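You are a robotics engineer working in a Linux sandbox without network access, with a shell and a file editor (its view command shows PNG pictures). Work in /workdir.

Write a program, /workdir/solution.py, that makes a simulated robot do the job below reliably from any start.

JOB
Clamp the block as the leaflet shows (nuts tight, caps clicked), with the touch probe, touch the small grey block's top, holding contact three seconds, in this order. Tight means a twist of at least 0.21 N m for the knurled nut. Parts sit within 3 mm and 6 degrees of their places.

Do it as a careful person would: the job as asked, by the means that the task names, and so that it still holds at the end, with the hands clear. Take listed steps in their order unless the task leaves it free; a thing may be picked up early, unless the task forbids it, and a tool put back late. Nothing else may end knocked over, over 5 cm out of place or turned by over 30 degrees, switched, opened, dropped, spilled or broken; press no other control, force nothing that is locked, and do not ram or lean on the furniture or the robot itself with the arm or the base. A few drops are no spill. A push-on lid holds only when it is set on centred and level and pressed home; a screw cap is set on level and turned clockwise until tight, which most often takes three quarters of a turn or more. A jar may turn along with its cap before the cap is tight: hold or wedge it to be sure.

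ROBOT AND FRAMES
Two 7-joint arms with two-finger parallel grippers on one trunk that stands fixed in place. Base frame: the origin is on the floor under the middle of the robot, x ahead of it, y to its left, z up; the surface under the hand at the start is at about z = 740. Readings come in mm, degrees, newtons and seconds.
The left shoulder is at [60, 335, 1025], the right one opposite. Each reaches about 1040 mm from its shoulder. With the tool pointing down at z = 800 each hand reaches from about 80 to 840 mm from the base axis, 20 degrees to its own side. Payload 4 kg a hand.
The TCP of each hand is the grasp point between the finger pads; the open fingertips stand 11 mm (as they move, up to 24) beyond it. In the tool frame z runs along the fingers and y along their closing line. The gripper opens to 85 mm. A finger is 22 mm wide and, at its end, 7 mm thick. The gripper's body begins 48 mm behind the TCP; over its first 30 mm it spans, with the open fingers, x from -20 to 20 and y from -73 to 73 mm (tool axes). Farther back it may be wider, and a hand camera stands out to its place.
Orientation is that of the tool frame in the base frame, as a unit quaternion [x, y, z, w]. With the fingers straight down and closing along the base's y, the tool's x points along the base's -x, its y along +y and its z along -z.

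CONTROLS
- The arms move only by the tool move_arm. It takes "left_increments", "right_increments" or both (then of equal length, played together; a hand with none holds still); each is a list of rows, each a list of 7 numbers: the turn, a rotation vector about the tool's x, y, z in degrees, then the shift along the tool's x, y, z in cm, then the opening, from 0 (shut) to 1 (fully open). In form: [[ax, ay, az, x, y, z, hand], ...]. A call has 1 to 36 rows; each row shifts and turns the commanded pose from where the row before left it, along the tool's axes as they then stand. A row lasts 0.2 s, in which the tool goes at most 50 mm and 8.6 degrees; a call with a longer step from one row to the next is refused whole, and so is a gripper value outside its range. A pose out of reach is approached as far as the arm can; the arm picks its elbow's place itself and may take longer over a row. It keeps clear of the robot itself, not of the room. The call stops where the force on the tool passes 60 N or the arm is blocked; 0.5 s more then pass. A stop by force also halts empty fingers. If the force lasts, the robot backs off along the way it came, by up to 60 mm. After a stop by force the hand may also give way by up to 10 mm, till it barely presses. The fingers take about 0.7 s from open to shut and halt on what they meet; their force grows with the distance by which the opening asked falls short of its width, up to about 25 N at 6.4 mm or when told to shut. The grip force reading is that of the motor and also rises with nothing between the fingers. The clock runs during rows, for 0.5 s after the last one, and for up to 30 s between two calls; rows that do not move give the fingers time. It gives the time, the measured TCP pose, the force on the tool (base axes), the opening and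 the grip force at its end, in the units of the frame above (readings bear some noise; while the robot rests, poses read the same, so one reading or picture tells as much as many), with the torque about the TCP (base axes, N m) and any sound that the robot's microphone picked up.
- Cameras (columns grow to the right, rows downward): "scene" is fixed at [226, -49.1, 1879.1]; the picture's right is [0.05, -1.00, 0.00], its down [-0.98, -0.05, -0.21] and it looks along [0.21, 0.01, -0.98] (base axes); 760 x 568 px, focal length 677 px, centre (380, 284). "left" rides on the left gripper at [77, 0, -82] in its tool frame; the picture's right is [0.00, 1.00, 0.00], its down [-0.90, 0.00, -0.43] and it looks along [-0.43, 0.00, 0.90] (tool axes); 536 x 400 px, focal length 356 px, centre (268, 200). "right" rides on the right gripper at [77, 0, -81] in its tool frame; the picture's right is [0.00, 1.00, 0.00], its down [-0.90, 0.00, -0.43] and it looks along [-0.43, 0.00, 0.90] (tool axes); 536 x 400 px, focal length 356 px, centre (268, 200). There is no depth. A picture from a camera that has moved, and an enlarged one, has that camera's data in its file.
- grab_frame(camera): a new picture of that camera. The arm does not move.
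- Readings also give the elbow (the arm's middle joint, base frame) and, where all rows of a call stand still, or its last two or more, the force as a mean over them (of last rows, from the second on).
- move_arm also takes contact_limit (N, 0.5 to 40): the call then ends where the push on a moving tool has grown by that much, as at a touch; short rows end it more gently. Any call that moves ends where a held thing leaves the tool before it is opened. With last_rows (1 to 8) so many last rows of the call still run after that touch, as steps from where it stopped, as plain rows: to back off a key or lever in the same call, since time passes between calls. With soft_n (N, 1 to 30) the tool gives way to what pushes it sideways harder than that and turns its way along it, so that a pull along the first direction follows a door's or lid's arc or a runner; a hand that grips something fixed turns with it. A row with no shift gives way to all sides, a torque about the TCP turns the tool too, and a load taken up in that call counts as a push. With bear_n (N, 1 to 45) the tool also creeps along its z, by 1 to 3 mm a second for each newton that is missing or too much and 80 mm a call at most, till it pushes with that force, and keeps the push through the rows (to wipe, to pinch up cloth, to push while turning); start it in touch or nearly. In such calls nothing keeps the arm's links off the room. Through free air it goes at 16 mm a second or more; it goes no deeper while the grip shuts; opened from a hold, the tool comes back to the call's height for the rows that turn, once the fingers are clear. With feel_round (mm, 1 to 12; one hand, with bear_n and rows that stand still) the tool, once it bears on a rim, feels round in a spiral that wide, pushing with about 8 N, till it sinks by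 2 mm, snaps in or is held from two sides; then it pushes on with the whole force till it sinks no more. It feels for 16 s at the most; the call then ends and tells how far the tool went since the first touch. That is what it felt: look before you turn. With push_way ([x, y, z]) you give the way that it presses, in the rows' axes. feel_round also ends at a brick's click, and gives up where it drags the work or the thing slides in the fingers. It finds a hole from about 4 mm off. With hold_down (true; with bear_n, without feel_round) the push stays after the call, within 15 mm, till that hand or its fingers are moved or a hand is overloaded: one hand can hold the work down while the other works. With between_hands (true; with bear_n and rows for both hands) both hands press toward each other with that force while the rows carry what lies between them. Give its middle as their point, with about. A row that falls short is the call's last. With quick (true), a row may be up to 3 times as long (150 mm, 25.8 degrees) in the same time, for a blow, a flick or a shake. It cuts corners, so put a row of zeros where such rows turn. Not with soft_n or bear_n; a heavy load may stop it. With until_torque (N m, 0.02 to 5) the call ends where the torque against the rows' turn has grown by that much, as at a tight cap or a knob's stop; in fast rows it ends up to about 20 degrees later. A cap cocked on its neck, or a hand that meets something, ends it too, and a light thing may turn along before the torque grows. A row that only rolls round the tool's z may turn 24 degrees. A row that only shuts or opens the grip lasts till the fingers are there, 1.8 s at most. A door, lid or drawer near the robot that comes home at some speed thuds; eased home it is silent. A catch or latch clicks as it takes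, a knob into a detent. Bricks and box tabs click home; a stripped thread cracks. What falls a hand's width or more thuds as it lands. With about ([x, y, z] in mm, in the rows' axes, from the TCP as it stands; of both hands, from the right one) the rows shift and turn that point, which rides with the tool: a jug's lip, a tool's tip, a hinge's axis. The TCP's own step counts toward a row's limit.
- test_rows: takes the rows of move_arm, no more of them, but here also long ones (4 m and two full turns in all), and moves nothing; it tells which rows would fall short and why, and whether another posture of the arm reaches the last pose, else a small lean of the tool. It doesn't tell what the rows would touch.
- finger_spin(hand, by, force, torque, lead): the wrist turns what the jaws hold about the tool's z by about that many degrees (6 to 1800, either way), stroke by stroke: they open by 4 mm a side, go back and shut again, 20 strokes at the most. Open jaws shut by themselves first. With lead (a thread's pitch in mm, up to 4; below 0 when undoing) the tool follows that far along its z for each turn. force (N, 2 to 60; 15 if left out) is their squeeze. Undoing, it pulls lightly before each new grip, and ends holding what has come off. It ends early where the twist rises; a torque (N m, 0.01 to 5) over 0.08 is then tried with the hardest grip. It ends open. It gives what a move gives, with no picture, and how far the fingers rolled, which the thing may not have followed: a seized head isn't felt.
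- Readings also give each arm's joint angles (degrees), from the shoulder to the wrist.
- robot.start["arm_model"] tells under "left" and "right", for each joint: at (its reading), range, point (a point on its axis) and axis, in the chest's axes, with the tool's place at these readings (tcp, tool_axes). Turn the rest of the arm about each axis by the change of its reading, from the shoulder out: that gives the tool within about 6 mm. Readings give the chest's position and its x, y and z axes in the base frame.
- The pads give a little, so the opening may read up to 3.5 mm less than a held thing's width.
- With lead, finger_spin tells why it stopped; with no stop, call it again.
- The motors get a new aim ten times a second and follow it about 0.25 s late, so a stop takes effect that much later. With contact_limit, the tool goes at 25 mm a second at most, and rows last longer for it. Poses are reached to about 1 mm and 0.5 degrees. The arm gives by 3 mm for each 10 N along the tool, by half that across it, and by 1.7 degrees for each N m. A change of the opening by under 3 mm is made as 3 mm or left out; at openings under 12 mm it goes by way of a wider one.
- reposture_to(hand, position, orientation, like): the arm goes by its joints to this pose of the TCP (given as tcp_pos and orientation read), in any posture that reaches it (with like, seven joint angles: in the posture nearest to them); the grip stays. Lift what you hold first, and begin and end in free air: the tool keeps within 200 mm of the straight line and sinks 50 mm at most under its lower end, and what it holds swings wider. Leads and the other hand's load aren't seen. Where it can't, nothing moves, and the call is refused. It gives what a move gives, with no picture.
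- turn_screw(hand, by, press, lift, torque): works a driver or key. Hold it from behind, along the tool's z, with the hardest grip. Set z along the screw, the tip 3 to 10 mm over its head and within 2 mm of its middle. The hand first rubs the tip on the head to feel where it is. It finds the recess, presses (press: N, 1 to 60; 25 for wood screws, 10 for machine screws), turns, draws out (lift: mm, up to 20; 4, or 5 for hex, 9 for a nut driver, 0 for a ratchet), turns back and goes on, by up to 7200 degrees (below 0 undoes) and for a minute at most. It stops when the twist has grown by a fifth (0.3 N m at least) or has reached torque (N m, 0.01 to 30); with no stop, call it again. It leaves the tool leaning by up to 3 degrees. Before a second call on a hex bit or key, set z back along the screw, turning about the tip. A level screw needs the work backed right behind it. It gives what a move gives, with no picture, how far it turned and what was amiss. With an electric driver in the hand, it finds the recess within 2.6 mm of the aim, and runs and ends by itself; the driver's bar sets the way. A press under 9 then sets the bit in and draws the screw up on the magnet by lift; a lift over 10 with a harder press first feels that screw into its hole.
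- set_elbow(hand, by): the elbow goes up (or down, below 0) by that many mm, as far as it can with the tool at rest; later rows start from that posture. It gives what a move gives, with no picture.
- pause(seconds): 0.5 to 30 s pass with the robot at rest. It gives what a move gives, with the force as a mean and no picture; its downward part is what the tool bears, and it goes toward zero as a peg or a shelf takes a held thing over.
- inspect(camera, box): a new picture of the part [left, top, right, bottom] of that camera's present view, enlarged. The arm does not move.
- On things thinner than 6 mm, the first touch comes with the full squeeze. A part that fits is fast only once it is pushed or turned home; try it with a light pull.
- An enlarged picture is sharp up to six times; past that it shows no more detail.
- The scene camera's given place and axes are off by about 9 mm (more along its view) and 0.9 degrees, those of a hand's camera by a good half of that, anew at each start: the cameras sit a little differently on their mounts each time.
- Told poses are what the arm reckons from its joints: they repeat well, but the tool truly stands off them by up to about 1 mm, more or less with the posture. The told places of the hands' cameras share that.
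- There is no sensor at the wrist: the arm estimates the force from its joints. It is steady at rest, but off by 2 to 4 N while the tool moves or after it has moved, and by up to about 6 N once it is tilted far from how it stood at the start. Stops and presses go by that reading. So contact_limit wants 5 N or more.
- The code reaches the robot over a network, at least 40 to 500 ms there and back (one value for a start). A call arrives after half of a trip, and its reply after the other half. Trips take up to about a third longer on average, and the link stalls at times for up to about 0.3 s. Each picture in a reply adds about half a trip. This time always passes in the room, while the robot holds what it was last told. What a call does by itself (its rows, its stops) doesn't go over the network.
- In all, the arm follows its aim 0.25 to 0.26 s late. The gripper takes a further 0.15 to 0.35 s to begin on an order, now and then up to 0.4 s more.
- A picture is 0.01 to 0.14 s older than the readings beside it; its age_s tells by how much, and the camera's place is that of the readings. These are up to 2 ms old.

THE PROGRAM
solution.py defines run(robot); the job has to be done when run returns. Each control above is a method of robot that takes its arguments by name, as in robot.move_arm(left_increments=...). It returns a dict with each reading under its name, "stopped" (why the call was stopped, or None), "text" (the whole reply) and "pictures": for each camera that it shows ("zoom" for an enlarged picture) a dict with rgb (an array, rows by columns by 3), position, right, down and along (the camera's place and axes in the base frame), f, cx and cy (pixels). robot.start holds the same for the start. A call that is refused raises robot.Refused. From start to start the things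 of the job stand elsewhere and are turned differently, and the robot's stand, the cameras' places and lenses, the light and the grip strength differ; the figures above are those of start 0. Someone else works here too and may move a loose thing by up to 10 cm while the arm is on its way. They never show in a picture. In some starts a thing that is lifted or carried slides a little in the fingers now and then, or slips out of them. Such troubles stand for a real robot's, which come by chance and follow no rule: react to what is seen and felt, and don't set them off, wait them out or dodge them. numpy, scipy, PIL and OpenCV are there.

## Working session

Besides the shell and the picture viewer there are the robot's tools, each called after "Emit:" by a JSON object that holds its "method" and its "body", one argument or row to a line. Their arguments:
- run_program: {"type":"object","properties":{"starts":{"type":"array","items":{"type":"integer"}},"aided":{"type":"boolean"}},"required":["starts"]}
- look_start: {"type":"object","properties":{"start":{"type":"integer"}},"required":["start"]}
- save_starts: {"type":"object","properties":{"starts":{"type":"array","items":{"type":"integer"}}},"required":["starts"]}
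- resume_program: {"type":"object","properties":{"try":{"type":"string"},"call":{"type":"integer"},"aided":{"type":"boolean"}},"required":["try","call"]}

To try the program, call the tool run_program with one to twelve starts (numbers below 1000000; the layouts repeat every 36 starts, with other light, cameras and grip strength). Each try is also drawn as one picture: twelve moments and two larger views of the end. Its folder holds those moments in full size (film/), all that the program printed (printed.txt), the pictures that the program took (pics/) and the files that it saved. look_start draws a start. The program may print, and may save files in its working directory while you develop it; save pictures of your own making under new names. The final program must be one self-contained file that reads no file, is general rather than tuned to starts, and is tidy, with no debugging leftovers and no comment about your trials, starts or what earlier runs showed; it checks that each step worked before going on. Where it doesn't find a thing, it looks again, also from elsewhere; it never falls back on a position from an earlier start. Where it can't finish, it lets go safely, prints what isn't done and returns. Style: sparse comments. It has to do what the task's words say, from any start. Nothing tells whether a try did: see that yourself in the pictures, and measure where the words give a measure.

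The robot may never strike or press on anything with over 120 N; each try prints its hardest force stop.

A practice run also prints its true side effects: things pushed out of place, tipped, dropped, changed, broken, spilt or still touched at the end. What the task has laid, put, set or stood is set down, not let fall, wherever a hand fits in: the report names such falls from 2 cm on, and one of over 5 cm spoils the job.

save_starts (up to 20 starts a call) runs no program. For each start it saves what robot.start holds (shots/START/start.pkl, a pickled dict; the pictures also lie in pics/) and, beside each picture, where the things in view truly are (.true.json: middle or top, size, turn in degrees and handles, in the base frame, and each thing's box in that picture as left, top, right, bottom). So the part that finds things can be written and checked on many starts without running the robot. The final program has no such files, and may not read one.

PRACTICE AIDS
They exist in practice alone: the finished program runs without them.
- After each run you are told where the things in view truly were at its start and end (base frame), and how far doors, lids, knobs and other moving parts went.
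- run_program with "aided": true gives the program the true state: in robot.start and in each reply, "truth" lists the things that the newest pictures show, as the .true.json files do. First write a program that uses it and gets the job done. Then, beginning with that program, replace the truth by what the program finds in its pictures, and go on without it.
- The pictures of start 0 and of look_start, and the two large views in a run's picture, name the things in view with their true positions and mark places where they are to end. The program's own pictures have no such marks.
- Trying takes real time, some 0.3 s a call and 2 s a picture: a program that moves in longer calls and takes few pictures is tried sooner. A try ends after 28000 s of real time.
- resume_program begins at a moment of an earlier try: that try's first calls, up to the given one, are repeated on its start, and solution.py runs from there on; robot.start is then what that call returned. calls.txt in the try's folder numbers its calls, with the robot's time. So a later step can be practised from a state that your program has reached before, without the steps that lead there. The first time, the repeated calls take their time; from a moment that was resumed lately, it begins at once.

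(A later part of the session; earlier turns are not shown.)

```bash
cd /workdir && ls && wc -l src/*.py && cat src/j_plan.py
```

```text
__pycache__
bak
base.py
build.py
crop.py
data.py
dev.py
devsol.py
ed.py
final.py
lg
mk.py
pics
rig.py
runs
shots
sol.py
solution.py
src
start0
t1.py
t10.py
t11.py
t12.py
t13.py
t14.py
t15.py
t16.py
t17.py
t18.py
t19.py
t2.py
t20.py
t21.py
t22.py
t23.py
t24.py
t25.py
t26.py
t27.py
t28.py
t3.py
t4.py
t5.py
t6.py
t7.py
t8.py
t9.py
tile.py
v
   103 src/a_geom.py
   186 src/b_shapes.py
   201 src/c_view.py
    52 src/c_zrelief.py
   110 src/d_plate.py
   246 src/e_fit.py
    37 src/g_hand.py
   196 src/h_arm.py
   315 src/i_bench.py
   247 src/j_plan.py
   221 src/k_scout.py
   199 src/l_hands.py
   279 src/m_job.py
  2392 total


# ---------------------------------------------------------------- grips and plans

BANDS = {PIN: (15, 35, 16), POST: (15.5, 26.2, 19), BUSH: (0.5, 10.9, 17.6), WASHER: (0.4, 3.6, 22.6),
         NUT: (6, 15.4, 30.4), CAP: (0, 13, 16), PROBE: (48, 72, 25.4)}
LYING = {BLOCK: [turn(X, 105.8), turn(Y, 125.5)], STRAP: [turn(Y, -90), turn(X, 90), turn(X, 180)], COPPER: [], WASHER: []}
MARGINS = ((1, 5.0), (2.5, 2.0), (6, 0.0))
HOP_COST = 10.0
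TRAVEL_Z = BENCH_Z + 80

Grip = namedtuple("Grip", "tool width cost firm", defaults=[0.0, True])
Hold = namedtuple("Hold", "cost tool opening rise")
Hop = namedtuple("Hop", "cost arm grip start pick end place")
NO_HOP = Hop(np.inf, *[None] * 6)


def grip_at(point, depth, width, tilt=0, yaw=0, cost=0.0, roll=0, aside=0):
    """A way to hold a shape: the pads close on point, which lies depth behind their tips and aside of their middle."""
    rot = turn(Z, yaw) @ turn(X, roll) @ turn(Y, tilt) @ downward(0)
    return Grip(pose(point + rot @ (aside, 0, depth - fingertip(width)), rot), width, cost + abs(aside) / 12)


def round_grips(shape):
    """Grips across the round part of a shape; they cost less the more of it lies well inside the pads."""
    low, high, width = BANDS[shape]
    axis = np.linspace(low, high, 20)[:, None] * Z
    for tilt, depth, aside in itertools.product(range(-165, 181, 15), np.arange(-4, 11) * 1.2, range(-9, 10, 3)):
        grip = grip_at(axis.mean(0), depth, width, tilt, aside=aside)
        x, _, z = apply(inverse(grip.tool), axis).T
        inside = np.minimum(PAD_WIDTH / 2 - np.abs(x), fingertip(width) - z)
        contact = np.mean(inside > 0) * (high - low)
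        if shape is PROBE and (depth < 8 or np.abs(apply(inverse(grip.tool), shape.pieces[-1].corners)[:, 0]).min() < 23):
            continue
        if contact > min(5, 0.75 * (high - low)) and inside.max() > 2.5:
            yield grip._replace(cost=grip.cost + 0.4 * max(min(high - low, 14) - contact, 0) + 1.3 * max(6 - inside.max(), 0))


def flat_grips(shape, width, points, depths, tilts, yaws, roll=0):
    """Grips on two opposite faces, where the pads bear well enough and the hand is clear of the shape."""
    surface = np.concatenate([piece.face_samples(1.2)[:, :3] for piece in shape.solids])
    hand = np.r_[fingers(width + 5).edges[:, :3], BODY_POINTS[BODY_POINTS[:, 2] > -125]]
    for point, depth, tilt, yaw in itertools.product(points, depths, tilts, yaws):
        grip = grip_at(point, depth, width, tilt, yaw, roll=roll)
        x, y, z = apply(inverse(grip.tool), surface).T
        under = (np.abs(x) < PAD_WIDTH / 2) & (z < fingertip(width))
        area = 1.2 ** 2 * min(np.sum(under & (np.abs(y - side * width / 2) < 0.15)) for side in (-1, 1))
        if area > 25 and shape.distance(apply(grip.tool, hand)).min() > 1.5:
            yield grip._replace(cost=4 + width / 8 + 2.5 * shape.radius / area + np.linalg.norm(point - shape.middle) / 8)


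@lru_cache(maxsize=None)
def grips(shape):
    if shape in BANDS:
        return list(round_grips(shape))
    if shape is COPPER:
        return [grip_at((x, 0, 6), 5, 52, cost=abs(x) / 8) for x in range(-30, 31, 10)]
    steep = [tilt for tilt in range(-165, 181, 15) if abs(tilt) > 30]
    if shape is STRAP:
        points, depths = [np.array([x, 0, 5.9]) for x in (-28, -12, 0)], (-3.5, 0, 3.5)
        return [*(grip_at((x, 0, 11.8), 9.8 - abs(tilt) / 7, 22, tilt, yaw, abs(x + 4) / 8 + abs(tilt) / 10)
                  for x in (-28, -16, -4, 8) for tilt in range(-30, 31, 15) for yaw in (0, 180)),
                *flat_grips(shape, 22, points, depths, steep, (0, 180)),
                *flat_grips(shape, 12, points, depths, range(0, 360, 15), (0, 180), 90),
                *flat_grips(shape, 78, [np.array([-7, 0, 2])], (2,), (0, 90, 180, 270), (90, 270))]
    return [grip for yaw, width in ((0, 20), (90, 40))
            for grip in (*(grip_at(58 * Z, 27, width, tilt, yaw, yaw / 30) for tilt in range(-30, 31, 15)),
                         *flat_grips(shape, width, (24 * Z, 32 * Z, 40 * Z), (6, 12), steep, (yaw,)))]


def pinches(part):
    """Ways to take a part between the pads as it happens to lie; they cost less where the pads meet it squarely."""
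    surface = np.concatenate([piece.face_samples(part.shape.radius / 12) for piece in part.shape.solids])
    for yaw, tilt, depth, aside in itertools.product(range(0, 360, 10), range(-40, 41, 20), range(-9, 7, 3), (0, -6, 6)):
        across = turn(Z, yaw) @ Y
        extent = (part.corners - part.middle) @ across
        width = min(round(np.ptp(extent)), 70)
        grip = grip_at(part.middle + across * (extent.min() + extent.max()) / 2, depth, width, tilt, yaw, aside=aside)
        tool = inverse(part.pose) @ grip.tool
        x, y, z = apply(inverse(tool), surface[:, :3]).T
        under = (np.abs(x) < PAD_WIDTH / 2 - 1.5) & (z < fingertip(width) - 2)
        if width < 70 and under.sum() > 8:
            y, facing = y[under], surface[under, 3:] @ tool[:3, 1]
            square = min(facing[y > y.max() - 1].max(), -facing[y < y.min() + 1].min())
            if square > 0.75:
                yield Grip(tool, width, grip.cost + width / 6 + (6 - depth) / 2 + 40 * (1 - square), False)


@lru_cache(maxsize=None)
def symmetries(shape):
    """The motions that leave a shape as it was, as far as a grip can tell."""
    count = 24 if shape in BANDS else shape.turns
    rolls = [pose(rot=turn(Z, 360 * k / count)) for k in range(count)]
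    flip = pose(shape.height * Z, turn(Y, 180))
    return np.array(rolls + [flip @ roll for roll in rolls if shape in (BUSH, WASHER)])


@lru_cache(maxsize=None)
def finger_points(width):
    """Points on the fingers as they close on that width from a little wider."""
    closed, opened = (fingers(gap).edges[:, :3] for gap in (width, width + 5))
    points = np.r_[closed[closed[:, 2] > fingertip(width) - 8], opened + (fingertip(width) - fingertip(width + 5)) * Z]
    near = points[:, 2] > fingertip(width) - 14
    return np.r_[points[near], points[~near][::2]]


BODY_POINTS = np.r_[HAND_BODY.edges[:, :3], HAND_BODY.faces[:, :3]]
BODY_POINTS = np.r_[BODY_POINTS[BODY_POINTS[:, 2] > -125], BODY_POINTS[BODY_POINTS[:, 2] <= -125][::4]]


def placed(tools, points):
    """The points at each of several poses."""
    return points @ tools[:, :3, :3].transpose(0, 2, 1) + tools[:, None, :3, 3]


def squared(thing):
    """The pose of a round thing rolled so that its y is level."""
    if thing.shape not in BANDS:
        return thing.pose
    axis = thing.pose[:3, 2]
    y = unit(np.cross(Z, axis)) if abs(axis[2]) < 0.9999 else unit(np.cross(axis, X))
    return pose(thing.pose[:3, 3], np.c_[np.cross(y, axis), y, axis])


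class Stance:
    """A part at rest, with the cost of each way to hold it there.

    It may be let go up to drop mm higher where the fingers lack room; with plumb only a straight, centred grip will do.
    ways gives grips and poses of the part in place of its shape's own grips and symmetries.
    """

    def __init__(self, thing, bench, arms, but=(), drop=1.0, plumb=False, ways=None):
        self.thing, self.drop = thing, drop
        self.grips, poses = ways or (grips(thing.shape), squared(thing) @ symmetries(thing.shape))
        self.tools = poses @ np.array([grip.tool for grip in self.grips])[:, None]
        tilt = np.degrees(np.arccos(np.clip(-self.tools[..., 2, 2], -1, 1)))
        slant = np.degrees(np.arcsin(np.clip(np.abs(self.tools[..., 2, 1]), 0, 1)))
        off = np.linalg.norm((self.tools[..., :3, 3] - thing.middle)[..., :2], axis=-1)
        usable = (tilt < 3) & (off < 1) if plumb else (tilt < 67) & (slant < 32)
        raised = self.tools[usable]
        raised[:, 2, 3] = np.maximum(raised[:, 2, 3] + 60, TRAVEL_Z + 45)
        again = sum(4.0 * (np.abs(self.tools[usable][:, :3, 1] @ line) > 0.9) for line in thing.failed)
        self.costs = {arm: np.full(usable.shape, np.inf) for arm in arms}
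        for arm in arms if usable.any() else []:
            strain = np.maximum(arm.chain.strain(self.tools[usable]), arm.chain.strain(raised))
            self.costs[arm][usable] = strain + (tilt[usable] / 25) ** 2 + slant[usable] / 6 + again
        self.bench, self.but, self.rooms = bench, but, {}

    @cached_property
    def reliefs(self):
        fine, coarse = (self.bench.relief(self.thing.middle, reach, step, self.but) for reach, step in ((130, 1.0), (400, 4.0)))
        return [fine.widened(margin) for margin, _ in MARGINS], coarse.widened(8)

    def room(self, index):
        """For each roll of a grip: the cost of tight room, the room beside the fingers and the height to let go at."""
        if index not in self.rooms:
            fine, coarse = self.reliefs
            rolls = np.nonzero(np.isfinite(np.min([cost[index] for cost in self.costs.values()], 0)))[0]
            tools = self.tools[index, rolls]
            pads = placed(tools, finger_points(self.grips[index].width))
            body = 7 - coarse.above(placed(tools, BODY_POINTS))
            table = np.full((self.tools.shape[1], 3), np.inf)
            for relief, (margin, cost) in zip(fine, MARGINS):
                spare = relief.above(pads)
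                rise = np.maximum(np.maximum(0.8 - spare, body), 0)
                cost = np.where(rise <= self.drop, cost + 0.7 * rise + ramp(spare, 2.0, 0.8), np.inf)
                better = cost < table[rolls, 0]
                table[rolls[better]] = np.c_[cost, np.full(len(cost), margin), rise][better]
            self.rooms[index] = table
        return self.rooms[index]

    def hold(self, arm, index):
        room = self.room(index)
        roll = np.argmin(self.costs[arm][index] + room[:, 0])
        return Hold(self.costs[arm][index, roll] + room[roll, 0], self.tools[index, roll],
                    self.grips[index].width + 4 + 1.2 * room[roll, 1], room[roll, 2])


def best_hop(start, end, limit=np.inf):
    """The easiest way for one hand to take a part from one stance to another."""
    bounds = [(bound + start.grips[index].cost + HOP_COST, arm, index) for arm in start.costs
              for index, bound in enumerate(start.costs[arm].min(1) + end.costs[arm].min(1)) if bound < np.inf]
    best = NO_HOP
    for bound, arm, index in sorted(bounds, key=lambda entry: entry[0]):
        if bound >= min(best.cost, limit):
            break
        pick = start.hold(arm, index)
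        if pick.cost < np.inf:
            place, grip = end.hold(arm, index), start.grips[index]
            cost = pick.cost + place.cost + grip.cost + HOP_COST
            if cost < best.cost:
                best = Hop(cost, arm, grip, start.thing, pick, end.thing, place)
    return best


def resting(shape, spot, rot):
    where = pose(rot=rot)
    thing = Thing(shape, where)
    return Thing(shape, shifted(where, np.r_[spot - thing.middle[:2], BENCH_Z - thing.corners[:, 2].min()]))


def rests(bench, arms, part):
    """Other stances for a part, on free places of the bench."""
    shape = part.shape
    upright = range(0, 360 // shape.turns, 45) if shape.turns else [0]
    ways = [turn(Z, yaw) for yaw in upright if shape is not PROBE]
    if shape in BANDS or part.tilt > 40:
        ways += [turn(Z, yaw) @ rot for rot in LYING.get(shape, [turn(Y, 90)]) for yaw in range(0, 360, 45)]
    things = [resting(shape, spot, rot) for spot in bench.free_spots(part) for rot in ways]
    return [Stance(thing, bench, arms, [part], 6.0 if shape in (POST, BUSH, WASHER, NUT, CAP) else 1.0) for thing in things
            if np.linalg.norm(thing.middle - part.middle) > 20 or turned(shape, thing.pose, part.pose) > 25]


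def rests_as_held(bench, arms, part, ways):
    """Stances for a part on free places of the bench, tilted as it is, for the given grips."""
    stances = []
    for spot in bench.free_spots(part):
        things = [resting(part.shape, spot, turn(Z, yaw) @ part.pose[:3, :3]) for yaw in range(0, 360, 30)]
        stances.append(Stance(things[0], bench, arms, [part], 15.0, ways=(ways, np.array([thing.pose for thing in things]))))
    return stances


def goal(hop):
    """The pose in which a hop leaves its part."""
    return hop.place.tool @ inverse(hop.pick.tool) @ hop.start.pose


def cheapest(hops):
    return min(hops, key=lambda hop: hop.cost, default=NO_HOP)


def plan(bench, arms, part, end, limit):
    """The first hop of the easiest way to bring a part to a stance, with the cost of the whole way, if that is under limit."""
    start = Stance(part, bench, arms, [part])
    best = best_hop(start, end, limit)
    limit = min(limit, best.cost)
    vias = rests(bench, arms, part) if limit > 2 * HOP_COST + 2 else []
    firsts = [best_hop(start, via, limit - HOP_COST) for via in vias]
    lasts = [best_hop(via, end, limit - HOP_COST) for via in vias]
    pairs = itertools.product(zip(vias, firsts), zip(vias, lasts))
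    for (one, first), (other, last) in sorted(pairs, key=lambda pair: pair[0][1].cost + pair[1][1].cost + HOP_COST * (pair[0][0] is not pair[1][0])):
        cost = first.cost + last.cost
        if one is not other:
            cost += best_hop(one, other, limit - cost).cost if cost + HOP_COST < limit else np.inf
        if cost < limit:
            best, limit = first._replace(cost=cost), cost
    return best
```

```bash
cd /workdir && cat src/g_hand.py src/i_bench.py && cat t18.py rig.py
```

```text
# ---------------------------------------------------------------- the gripper

CAMERA_TILT = 25.55
MOUNT = pose((77.0, 0.0, -81.4), turn(Y, -CAMERA_TILT) @ turn(Z, 90))
FULL_GAP = 85.0
EMPTY_GAP = 3.0
PAD_WIDTH = 22.0


def fingertip(gap):
    """How far the fingertips stand beyond the TCP at this opening."""
    return 24.4 - 57.15 + np.sqrt(57.15 ** 2 - (gap / 2 - 5.2) ** 2)


def finger_pieces(gap):
    tip, pieces = fingertip(gap), []
    pad = [(0, 0, 11), (7, 0, 11), (11, 7, 11), (13.5, 24, 11), (14, 38, 11), (0, 38, 11)]
    link = [(0, 37, 14), (15, 36, 14), (28, 43, 19.5), (33, 52, 19.5), (0, 50, 19.5)]
    for side in (-1, 1):
        for section, extra in ((pad, []), (link, [(max(65, 59 + gap / 6), -62, 19.5), (20, -62, 19.5)])):
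            rows = [(gap / 2 + out, tip - back, half) for out, back, half in section] + extra
            pieces.append(Piece("black", np.array([(x * half, side * y, z) for y, z, half in rows for x in (-1, 1)])))
    return pieces


@lru_cache(maxsize=None)
def fingers(gap):
    return Shape("fingers", finger_pieces(gap), spacing=2.3)


HAND_BODY = Shape("hand", [
    box("black", (-20, 20), (-73, 73), (-85, -62)), box("black", (-20, 20), (-40, 40), (-105, -47)),
    box("black", (-57, -20), (-20, 20), (-118, -81)), lathe("black", (-150, 40), (-90, 40), sides=12),
    prism("black", [(30, -118), (66, -93), (88, -81), (98, -103), (75, -118)], (-24, 24)),
    box("black", (30, 78), (-46, 46), (-168, -136)), lathe("black", (-340, 60), (-150, 50), sides=12)], spacing=7)


# ---------------------------------------------------------------- what is on the bench

STOCK = {COPPER: 1, PROBE: 1, BLOCK: 1, STRAP: 2, WASHER: 2, POST: 2, BUSH: 2, CAP: 2, NUT: 2, PIN: 4}
FAMILIES = [("copper", (COPPER,)), ("gold", (PROBE,)), ("grey", (BLOCK,)), ("blue", (STRAP,)), ("steel", (WASHER,)),
            ("red", (POST,)), ("gold", (BUSH, CAP)), ("black", (PIN, NUT))]
FAMILY = {shape: family for _, family in FAMILIES for shape in family}
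COLOUR = {family: colour for colour, family in FAMILIES}
SURE = {BLOCK: 1.0, PROBE: 0.4, COPPER: 0.45, STRAP: 0.5, PIN: 0.5, CAP: 0.6}
BOARD_LEAN = 30.0
BOARD_HEIGHT = 270.0


def vote(views, images, grid, z):
    """The mean of the images over the views that see each cell at height z."""
    total = sum(view.level(image * view.free, grid, z) for view, image in zip(views, images))
    return total / (sum(view.level(view.free, grid, z) for view in views) + 0.3)


def peaks(image, radius, count, least):
    rows, columns = np.nonzero((image >= cv2.dilate(image, disc(radius).astype(np.uint8))) & (image > least))
    order = np.argsort(-image[rows, columns])[:count]
    return list(zip(rows[order], columns[order]))


class Bench:
    """The fixture plate, the furniture, the parts that are built in and the loose ones, as the pictures show them.

    Once it is thorough, it reckons with parts that have fallen any way up.
    """

    def __init__(self, plate, views):
        self.plate = plate
        centre = plate[:2, 3]
        halves = [view.halved() for view in views]
        self.front = find_front(halves, plate)
        self.area = Grid((self.front, centre[1] - 400), centre + (330, 440), 3.0)
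        self.furniture = [Thing(PLATE, plate)] + [Thing(STUD, plate @ pose((0, 2 * PITCH * way, 0))) for way in (1, -1)]
        self.boards = find_boards(halves, plate)
        self.clutter = Relief([], Grid(self.area.low - (0, 150), centre + (360, 590), 4.0))
        self.parts, self.built, self.leads, self.thorough = [], [], [], False
        self.find_furniture([view.without(self.boards) for view in views])
        self.sort_out(views)

    def sort_out(self, views):
        """Looks through views of the whole bench for the parts that are missing."""
        for view in views:
            self.mark_furniture(view)
        strike(views, self.boards + self.parts + [thing for thing in self.furniture if thing.shape is CAN])
        self.leads = []
        self.recognise(views, {shape: self.lacks(shape) for shape in STOCK})

    def lacks(self, shape):
        return STOCK[shape] - sum(thing.shape is shape for thing in self.parts + self.built)

    def around(self, point, distance, but=()):
        """The things that come within about that distance of point, seen from above."""
        return [thing for thing in self.furniture + self.built + self.parts + self.boards if thing not in but
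                and np.linalg.norm((thing.middle - point)[:2]) < distance + thing.shape.radius]

    def relief(self, point, reach, step, but=()):
        grid = Grid(point[:2] - reach, point[:2] + reach, step)
        relief = Relief(self.around(point, 1.2 * reach, but), grid)
        relief.heights = np.maximum(relief.heights, self.clutter.at(grid.points(0)))
        return relief

    def ground(self, point, but=()):
        """What a thing near point can rest on."""
        things = [thing for thing in self.around(point, 100, but) if thing.shape not in (STUD, PEG)]
        ground = Relief([thing for thing in things if thing in self.furniture], Grid(point[:2] - 120, point[:2] + 120, 1.0))
        ground.drill(self.holes())
        for thing in things:
            for piece in thing.shape.solids if thing not in self.furniture else []:
                ground.add(piece, thing.pose)
        return ground.widened(-2)

    def free_spots(self, part):
        """Two places on the bare bench with room for a part and a hand, near the middle."""
        hub = np.array([self.plate[0, 3] - 170, self.plate[1, 3] / 2, BENCH_Z])
        relief = self.relief(hub, 400, 5.0, [part])
        points = relief.grid.points(BENCH_Z)
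        bare = (relief.heights < BENCH_Z + 1) & (points[..., 0] > max(self.front + 25, 270)) & (np.abs(points[..., 1] - self.plate[1, 3]) < 350)
        room = 5 * ndimage.distance_transform_edt(np.pad(bare, 1))[1:-1, 1:-1] - part.shape.radius
        worth = np.where(room > 6, 100 + np.minimum(room, 60) - 0.15 * np.linalg.norm(points - hub, axis=2), 0)
        return [relief.grid.place(cell) for cell in peaks(worth.astype(np.float32), 10, 2, 0)]

    def find_clutter(self, views):
        """Whatever else stands about, as high as no picture shows the bare bench through it."""
        views = [view.halved() for view in views]
        strike(views, self.furniture + self.parts + self.built, 2)
        grid = self.clutter.grid
        standing = grid.points(0)[..., 0] > self.front + 15
        self.clutter.heights[:] = BENCH_Z
        for z in BENCH_Z + np.arange(3, 105, 9):
            seen = sum(view.level(view.free, grid, z) for view in views)
            bare = sum(view.level(view.likeness("floor") * view.free, grid, z) for view in views)
            standing = ndimage.binary_opening(standing & (seen > 0.9) & (bare < 0.6), disc(3))
            self.clutter.heights[standing] = z + 9

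    def find_furniture(self, views):
        """The racks, the probe's holder and the can, each by its size among the grey things beside the plate.

        The copper plate, which hides much of its rack, counts as grey.
        """
        self.recognise(views, {COPPER: 1})
        covers, self.parts = self.parts, []
        small = [view.halved() for view in views]
        for shape, size, level in ((RACK, (176, 172), 8), (RAILS, (144, 128), 8), (HOLDER, (50, 50), 8), (CAN, (52, 52), 96)):
            images = [view.likeness("grey") * ~view.outline(self.furniture, 1) for view in small]
            grey = vote(small, images, self.area, BENCH_Z + level)
            for part in covers:
                cv2.fillConvexPoly(grey, cv2.convexHull(self.area.cell(part.corners)[:, ::-1].astype(np.int32)), 0.7)
            cells = np.round(np.array(size[::-1]) / self.area.step).astype(int)
            turns = [self.plate[:3, :3] @ turn(Z, 90 * k) for k in range(4 // shape.turns if shape.turns else 1)]
            fits = []
            for cell in peaks(1.6 * cv2.blur(grey, cells) - cv2.blur(grey, cells + 12), 8, 6, 0.1):
                point = np.r_[self.area.place(cell), BENCH_Z + shape.middle[2]]
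                chosen = best_views(views, point, 0.6 * shape.radius, 4)
                if chosen and all(fit.match < 0.45 for fit in fits):
                    thing = scan(shape, chosen, point, turns, (24, 24, 0), 3.0)[0]
                    thing = refine(thing, chosen, reaches=(4, 3, 2), slack=(20, 20, 0, 0, 0, 10))
                    fits.append(judge(thing, [Witness(view, shape, thing.middle, 2) for view in chosen]))
            for thing in sorted((fit for fit in fits if fit.match > 0.15), key=lambda fit: fit.match)[-1:]:
                self.furniture.append(thing)
                if shape is RACK:
                    self.furniture += [Thing(PEG, thing.pose @ pose(np.add(at, 18 * Z))) for at in RACK_PEGS]
                    self.furniture += [Thing(BOSS, thing.pose @ pose(np.add(at, 18 * Z))) for at in RACK_PEGS[:2]]

    def holes(self):
        racks = [thing.pose for thing in self.furniture if thing.shape is RACK]
        return [self.plate @ pose(at) for at in HOLES] + [rack @ pose(np.add(at, 18 * Z)) for rack in racks for at in RACK_HOLES]

    def mark_furniture(self, view):
        dark = [Thing(HOLE, where) for where in self.holes()] + [thing for thing in self.furniture if thing.shape is HOLDER]
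        light = np.log(cv2.blur(view.light, (3, 3)) + 4) - float(view.mat.mean())
        grey = self.furniture + [thing for thing in self.built if thing.shape is BLOCK]
        view.plain = np.maximum(view.outline(grey, 1) * ramp(light, -0.55, -0.35), view.outline(dark, 1))

    def blobs(self, shape, colour, views, grid):
        """Places where a colour shows in a patch of about the shape's size, each with its strength; lines count less."""
        images = [np.maximum(view.evidence(colour), 0) * view.behind(self.front + 3) for view in views]
        if colour == "steel":
            images = [image * ~view.outline(self.furniture[:1] + self.built, 1) for view, image in zip(views, images)]
        size = {COPPER: 14, BLOCK: 14, STRAP: 6, PROBE: 7}.get(shape, 4) / grid.step
        heights, worth = BENCH_Z + np.array([7, 14, 21, 28, 35] + [42, 49] * (shape is PROBE or bool(self.built))), []
        for z in heights:
            votes = vote(views, images, grid, z)
            if shape not in (COPPER, BLOCK, STRAP):
                lines = [cv2.morphologyEx(votes, cv2.MORPH_OPEN, np.ones(box, np.uint8)) for box in ((1, 23), (23, 1))]
                votes -= 0.6 * np.maximum(*lines)
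            worth.append(cv2.GaussianBlur(votes, (0, 0), size) - 0.6 * cv2.GaussianBlur(votes, (0, 0), 3 * size))
        best, level = np.max(worth, 0), np.argmax(worth, 0)
        return [(np.r_[grid.place(cell), heights[level[cell]]], best[cell])
                for cell in peaks(best, max(2 * size, 3), 6 if shape.turns else 50, 0.04)]

    def scan_over(self, shape, views, point, ways, spread, step):
        """A scan of the places near point where the shape is neither sunk in something nor in mid-air."""
        low, high = self.ground(point), self.relief(point, 120, 3.0).widened(shape.radius / 2)
        return scan(shape, views, point, ways, spread, step,
                    lambda at: (at[:, 2] > low.at(at) - 1) & (at[:, 2] < high.at(at) + 0.8 * shape.radius + 3))

    def tiles(self, size):
        """Points on the plate and the racks, no more than size apart."""
        for top in [thing for thing in self.furniture if thing.shape in (PLATE, RACK, RAILS)]:
            half = top.shape.pieces[0].corners.max(0)
            steps = [np.linspace(-end, end, 2 * int(2 * end / size) + 3)[1::2] for end in half[:2] + 20]
            yield from (apply(top.pose, (x, y, half[2] + 16)) for x, y in itertools.product(*steps))

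    def outlines(self, shape, views):
        """Places on and beside the furniture where a shape's outline shows, for where its colour does not stand out."""
        ways = attitudes(shape) if self.thorough else [np.eye(3)]
        found = []
        for point in self.tiles(110 if shape.turns else 62):
            chosen = best_views(views, point, 30, 3 if shape.turns else 4)
            if chosen and not shape.turns:
                found += self.scan_over(shape, chosen, point, ways, (30, 30, 48 if self.built else 24), 2.0)[:1]
            elif chosen and all(fit.match < 0.3 for fit in found):
                found.append(self.fit_tumbled(shape, chosen, point))
        for guess in unlike(likeliest(found), 6, np.inf, shape.radius):
            chosen = best_views(views, guess.middle, 0.6 * shape.radius, 4)
            if chosen:
                fit = self.fit_among([guess], chosen, 1)
                yield fit.middle, 0.05 + 2 * max(fit.match - 0.2, 0)

    def fit_among(self, guesses, views, tries, but=()):
        point, large = guesses[0].middle, guesses[0].shape.turns > 0
        return polish(guesses, views, tries, self.ground(point, but), self.around(point, 80 if large else 60, but), 6.0 if large else 4.0)

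    def fit_tumbled(self, shape, views, point):
        """The best fit of a large part near point, whatever way it lies."""
        places = [point + (x, y, 10) for x in (-24, 24) for y in (-24, 24)]
        rough = [guess for place in places for guess in self.scan_over(shape, views, place, tumbles(shape), (25, 25, 35), 5.0)[:60]]
        finer = [scan(shape, views, guess.middle, wobbles(guess.pose[:3, :3], 9), (9, 9, 9), 3.0)[0]
                 for guess in unlike(likeliest(rough), 16, 25, 25)]
        return likeliest(self.fit_among([guess], views, 1) for guess in likeliest(finer)[:5])[0]

    def fit_blob(self, shapes, views, point):
        """The best fit to a blob; of a small part, only as it stands upright."""
        chosen = best_views(views, point, 30 if shapes[0].turns else 12, 3 if shapes[0].turns else 4)
        if not chosen:
            return None
        if shapes[0].turns:
            rough = sketch(shapes[0], chosen, point)
            return self.fit_near(rough, best_views(views, rough.middle, 30, 5) or chosen)
        guesses = [scan(shape, chosen, point, [np.eye(3)], (6, 6, 8), 2.0)[0] for shape in shapes]
        fits = [self.fit_among([guess], chosen, 1) for guess in guesses if guess.score > 1.5 * guess.shape.radius]
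        return max(fits, key=lambda thing: thing.score, default=None)

    def fit_near(self, guess, views):
        """The best fit of a large part that lies about as guessed, or end for end."""
        shape, axis = guess.shape, 2 if guess.shape is PROBE else 0
        ways = [rot for rot in attitudes(shape) if abs(rot[:2, axis] @ unit(guess.pose[:2, axis])) > 0.92
                and (shape is not PROBE or rot[:, 2] @ guess.pose[:3, 2] > 0)]
        return self.fit_among(scan(shape, views, guess.middle, ways, (9, 9, 9), 3.0), views, 2, [guess])

    def fit_large(self, shape, views, point, known):
        fit = self.fit_near(known or sketch(shape, views, point), views)
        fits = [fit, self.fit_among([known], views, 1, [known])] if known else [fit]
        if max(fit.match for fit in fits) < 0.3 + 0.2 * self.thorough or self.thorough and shape is STRAP:
            fits.append(self.fit_tumbled(shape, views, point))
        return likeliest(fits)[0]

    def fit_any_way(self, family, views, point):
        """The best fit of any of some round shapes near point, whatever way it lies."""
        small, fits = [view.around(point, 45, 1.0) for view in views], []
        blobs = self.blobs(family[0], COLOUR[family], small, Grid(point[:2] - 30, point[:2] + 33, 3.0))
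        seeds = [seed for seed, _ in blobs if np.linalg.norm(seed - point) > 5
                 and all(part.distance(seed) > 3 for part in self.parts + self.built)]
        for seed in [point] + seeds[:2]:
            if all(fit.match < 0.55 for fit in fits):
                fits += [self.fit_among(scan(shape, views, seed, attitudes(shape), (shape.radius / 2, shape.radius / 2, 6), 2.0), views, 4)
                         for shape in family]
        return likeliest(fits)[0]

    def candidates(self, colour, family, views, small):
        yield from self.blobs(family[0], colour, small, self.area)
        for shape in family:
            if self.lacks(shape) and (shape in (WASHER, NUT) or self.thorough and colour not in HUES):
                yield from self.outlines(shape, views)

    def recognise(self, views, wanted):
        """Adds what is surely there of the wanted parts and strikes it from the views; keeps other blobs as leads."""
        halves = [view.halved() for view in views]
        for colour, family in FAMILIES:
            count, known, leads = sum(wanted.get(shape, 0) for shape in family), len(self.parts), []
            if count <= 0:
                continue
            alike = [thing for thing in self.built if COLOUR[FAMILY[thing.shape]] == colour]
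            own, small = ([view.without(alike) for view in group] for group in (views, halves))
            for point, strength in self.candidates(colour, family, own, small):
                if all(thing.distance(point) > 4 for thing in self.parts[known:]):
                    thing = self.fit_blob(family, own, point)
                    sure = thing and thing.match > SURE.get(thing.shape, 0.66) and self.lacks(thing.shape) > 0
                    if sure and not any(overlap(thing, other) for other in self.parts + self.built):
                        self.parts.append(thing)
                    else:
                        leads.append((strength + (max(thing.match - 0.2, 0) if thing else 0), family, point))
                if len(self.parts) == known + count:
                    leads = []
                    break
            strike(views + halves, self.parts[known:])
            self.leads += [lead for lead in leads if all(thing.distance(lead[2]) > 4 for thing in self.parts[known:])]
        self.leads.sort(key=lambda lead: -lead[0])


def sketch(shape, views, point):
    """A first guess at a large part from a point in its coloured patch."""
    if shape is PROBE:
        fits = [scan(shape, views, point - 49 * ways[0][:, 2], ways, (4, 4, 8), 4.0)[0]
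                for ways in np.reshape(attitudes(shape), (-1, 6, 3, 3))[:, ::2]]
        return likeliest(fits)[0]
    level = [rot for rot in attitudes(shape) if rot[2, 2] > 0.999]
    if shape is BLOCK:
        return scan(shape, views, np.r_[point[:2], BENCH_Z + 38], level, (40, 40, 8), 4.0)[0]
    return scan(shape, views, point, level, (28, 28, 4), 4.0)[0]


def find_front(views, plate):
    """The x at which the bench begins."""
    grid = Grid(plate[:2, 3] - (480, 250), plate[:2, 3] + (-150, 250), 3.0)
    bare = vote(views, [view.likeness("floor") for view in views], grid, BENCH_Z).mean(1)
    return grid.place((np.argmax(ndimage.minimum_filter1d(bare, 9) > 0.45) - 4, 0))[0]


def find_boards(views, plate):
    """The boards that lean back behind the plate, from where their paper begins."""
    grid = Grid(plate[:2, 3] + (100, -700), plate[:2, 3] + (420, 750), 3.0)
    paper = vote(views, [view.likeness("paper") for view in views], grid, BENCH_Z) > 0.35
    paper = cv2.morphologyEx(paper.astype(np.uint8), cv2.MORPH_CLOSE, disc(2).astype(np.uint8))
    labels, count = ndimage.label(paper)
    boards = []
    for label in range(1, count + 1):
        mask = labels == label
        columns = np.nonzero(mask.any(0))[0]
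        if mask.sum() * grid.step ** 2 < 4000 or len(columns) < 20:
            continue
        front = grid.place(np.c_[mask.argmax(0)[columns], columns])
        pairs = [(a, b) for a, b in itertools.combinations(front[::4], 2) if abs(b[0] - a[0]) < 0.3 * (b[1] - a[1])]
        edge = max((front[np.abs((front - a) @ unit((b - a)[::-1] * [1, -1])) < 4] for a, b in pairs), key=len, default=front)
        line, ends = np.polyfit(edge[:, 1], edge[:, 0], 1), edge[[0, -1], 1]
        where = pose((np.polyval(line, ends.mean()), ends.mean(), BENCH_Z), turn(Z, -np.degrees(np.arctan(line[0]))))
        depth, half = BOARD_HEIGHT * np.tan(np.radians(BOARD_LEAN)), (ends[1] - ends[0]) / 2 + 8
        side = [(-2, 0), (depth, BOARD_HEIGHT), (depth + 60, BOARD_HEIGHT), (depth + 60, 0)]
        boards.append(Thing(Shape("board", [prism("paper", side, (-half, half))]), where))
    return boards


def overlap(one, other):
    """Whether two things take up the same room."""
    for a, b in ((one, other), (other, one)):
        points = apply(inverse(b.pose) @ a.pose, 0.8 * a.shape.faces[:, :3] + 0.2 * a.shape.middle)
        if np.mean(b.shape.distance(points) < -1) > 0.08:
            return True
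    return False
from rig import *
import data
st=int(sys.argv[1])
V,P_,T=data.load(st); B=Bench(P_,V); B.find_clutter(V)
class Rb: start=pickle.load(open(f'shots/{st}/start.pkl','rb'))
job=Fitter(Rb); job.bench=B
print([len(grips(s)) for s in STOCK],len(BODY_POINTS),len(finger_points(16)))
print([(int(angle(g.tool[:3,2],-Z)),round(g.cost,1)) for g in grips(PROBE)])
B.parts=[p for p in B.parts if not(abs(p.middle[0]-P_[0,3])<95 and abs(p.middle[1]-P_[1,3])<130)]
for p in B.parts[3::4]:
    t=time.time(); h=job.pinch_aside(p); print('pinch %.1fs'%(time.time()-t),h,h.grip and h.grip.width)
for step in job.steps+[[Seat(PROBE,P_,(0,0,68),5)]]:
    for seat in step:
        t=time.time()
        hs=[plan(B,job.arms,p,Stance(seat,B,job.arms,[p],drop=DROPS.get(seat.shape,1.0), plumb=seat.shape in (BUSH, WASHER, NUT, CAP)),np.inf) for p in B.parts if p.shape is seat.shape]
        if hs:
            h=min(hs,key=lambda h:h.cost); print('%.1fs'%(time.time()-t),h, h.arm and 'tips %.1f'%apply(h.grip.tool,Z*fingertip(h.grip.width))[2])
            if h.arm: B.parts.remove(h.start)
        B.built.append(seat)
"""dev harness: logging, pictures, checkpoints"""
import os; os.environ['OPENBLAS_NUM_THREADS']='1'
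import sys,time,pickle,io,traceback
import sol
from sol import *
from dev import draw
from tile import tile
cv2.setNumThreads(1)
np.set_printoptions(precision=2,suppress=True,linewidth=200)
SH={v.name:v for v in vars(sol).values() if isinstance(v,Shape)}
Thing.__repr__=lambda t:'<%s %s t%d h%d m%.2f>'%(t.shape.name.split()[-1],np.round(t.middle,1).tolist(),t.tilt,heading(t.pose[:3,0] if t.shape.turns and t.shape is not PROBE else t.pose[:3,2]),t.match)
def hoprepr(h):
    if h.arm is None: return 'NO_HOP'
    f=lambda o:'(c%.1f yaw%d tilt%d open%.0f rise%.1f)'%(o.cost,heading(o.tool[:3,0]),angle(o.tool[:3,2],-Z),o.opening,o.rise)
    return '%.1f %s grip %d c%.1f %s %s -> %s %s'%(h.cost,h.arm.side,angle(h.grip.tool[:3,2],-Z),h.grip.cost,h.start,f(h.pick),h.end,f(h.place))
Hop.__repr__=hoprepr
class Spy:
    def __init__(s,robot,n=0): s._r=robot; s.start=robot.start; s.Refused=robot.Refused; s.n=n; s.t=0; s.truth={}
    def __getattr__(s,name):
        def call(**kw):
            s.n+=1; o=getattr(s._r,name)(**kw); s.t=o.get('time',s.t)
            if 'truth' in o: s.truth=o['truth']['things'] if isinstance(o['truth'],dict) else o['truth']
            for l in o['text'].splitlines():
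                if 'sound' in l.lower() or 'heard' in l.lower(): note('   >>',l)
            return o
        return call
R=None; T0=time.time(); NP=[0]
def pack(v):
    w=View.__new__(View); w.__dict__.update({k:x for k,x in v.__dict__.items() if k not in('light','contrast','tones')})
    w.free=w.free.astype(np.uint8); w.plain=w.plain.astype(np.float16); return w
def unpack(v):
    v.free=v.free.astype(np.float32); v.plain=v.plain.astype(np.float32); return v
def note(*a,show=None):
    tag=''
    if show:
        views,things,pt,r=show; NP[0]+=1; tag='[n%03d]'%NP[0]; os.makedirs('n',exist_ok=True)
        tile([draw(v,things,crop=None if pt is None else (pt,r,300)) for v in views],'n/%03d.jpg'%NP[0],4)
        dump(([pack(v) for v in views],things,pt,a[0]),'n/%03d.pkl'%NP[0])
    print('%d %.0f/%.0f/%.0f'%(R.n,R.t,time.time()-T0,time.process_time()) if R else '',*a,tag,flush=True)
sol.note=note
class P(pickle.Pickler):
    def persistent_id(s,o):
        if isinstance(o,Shape) and SH.get(o.name) is o: return o.name
        if isinstance(o,Spy): return 'robot'
class U(pickle.Unpickler):
    def persistent_load(s,k): return R if k=='robot' else SH[k]
def dump(o,f):
    with open(f,'wb') as h: P(h).dump(o)
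def load(f): return U(open(f,'rb')).load()
def begin(robot,n=0):
    global R
    R=Spy(robot,n); sys.stdout=open('log.txt','w'); return R
def checkpoint(job,extra=None):
    dump((job,extra),'c%d.pkl'%R.n); note('== checkpoint',R.n)
sol.checkpoint=checkpoint
def restore(robot,run,n):
    begin(robot,n); return load('/workdir/runs/%s/c%d.pkl'%(run,n))
```

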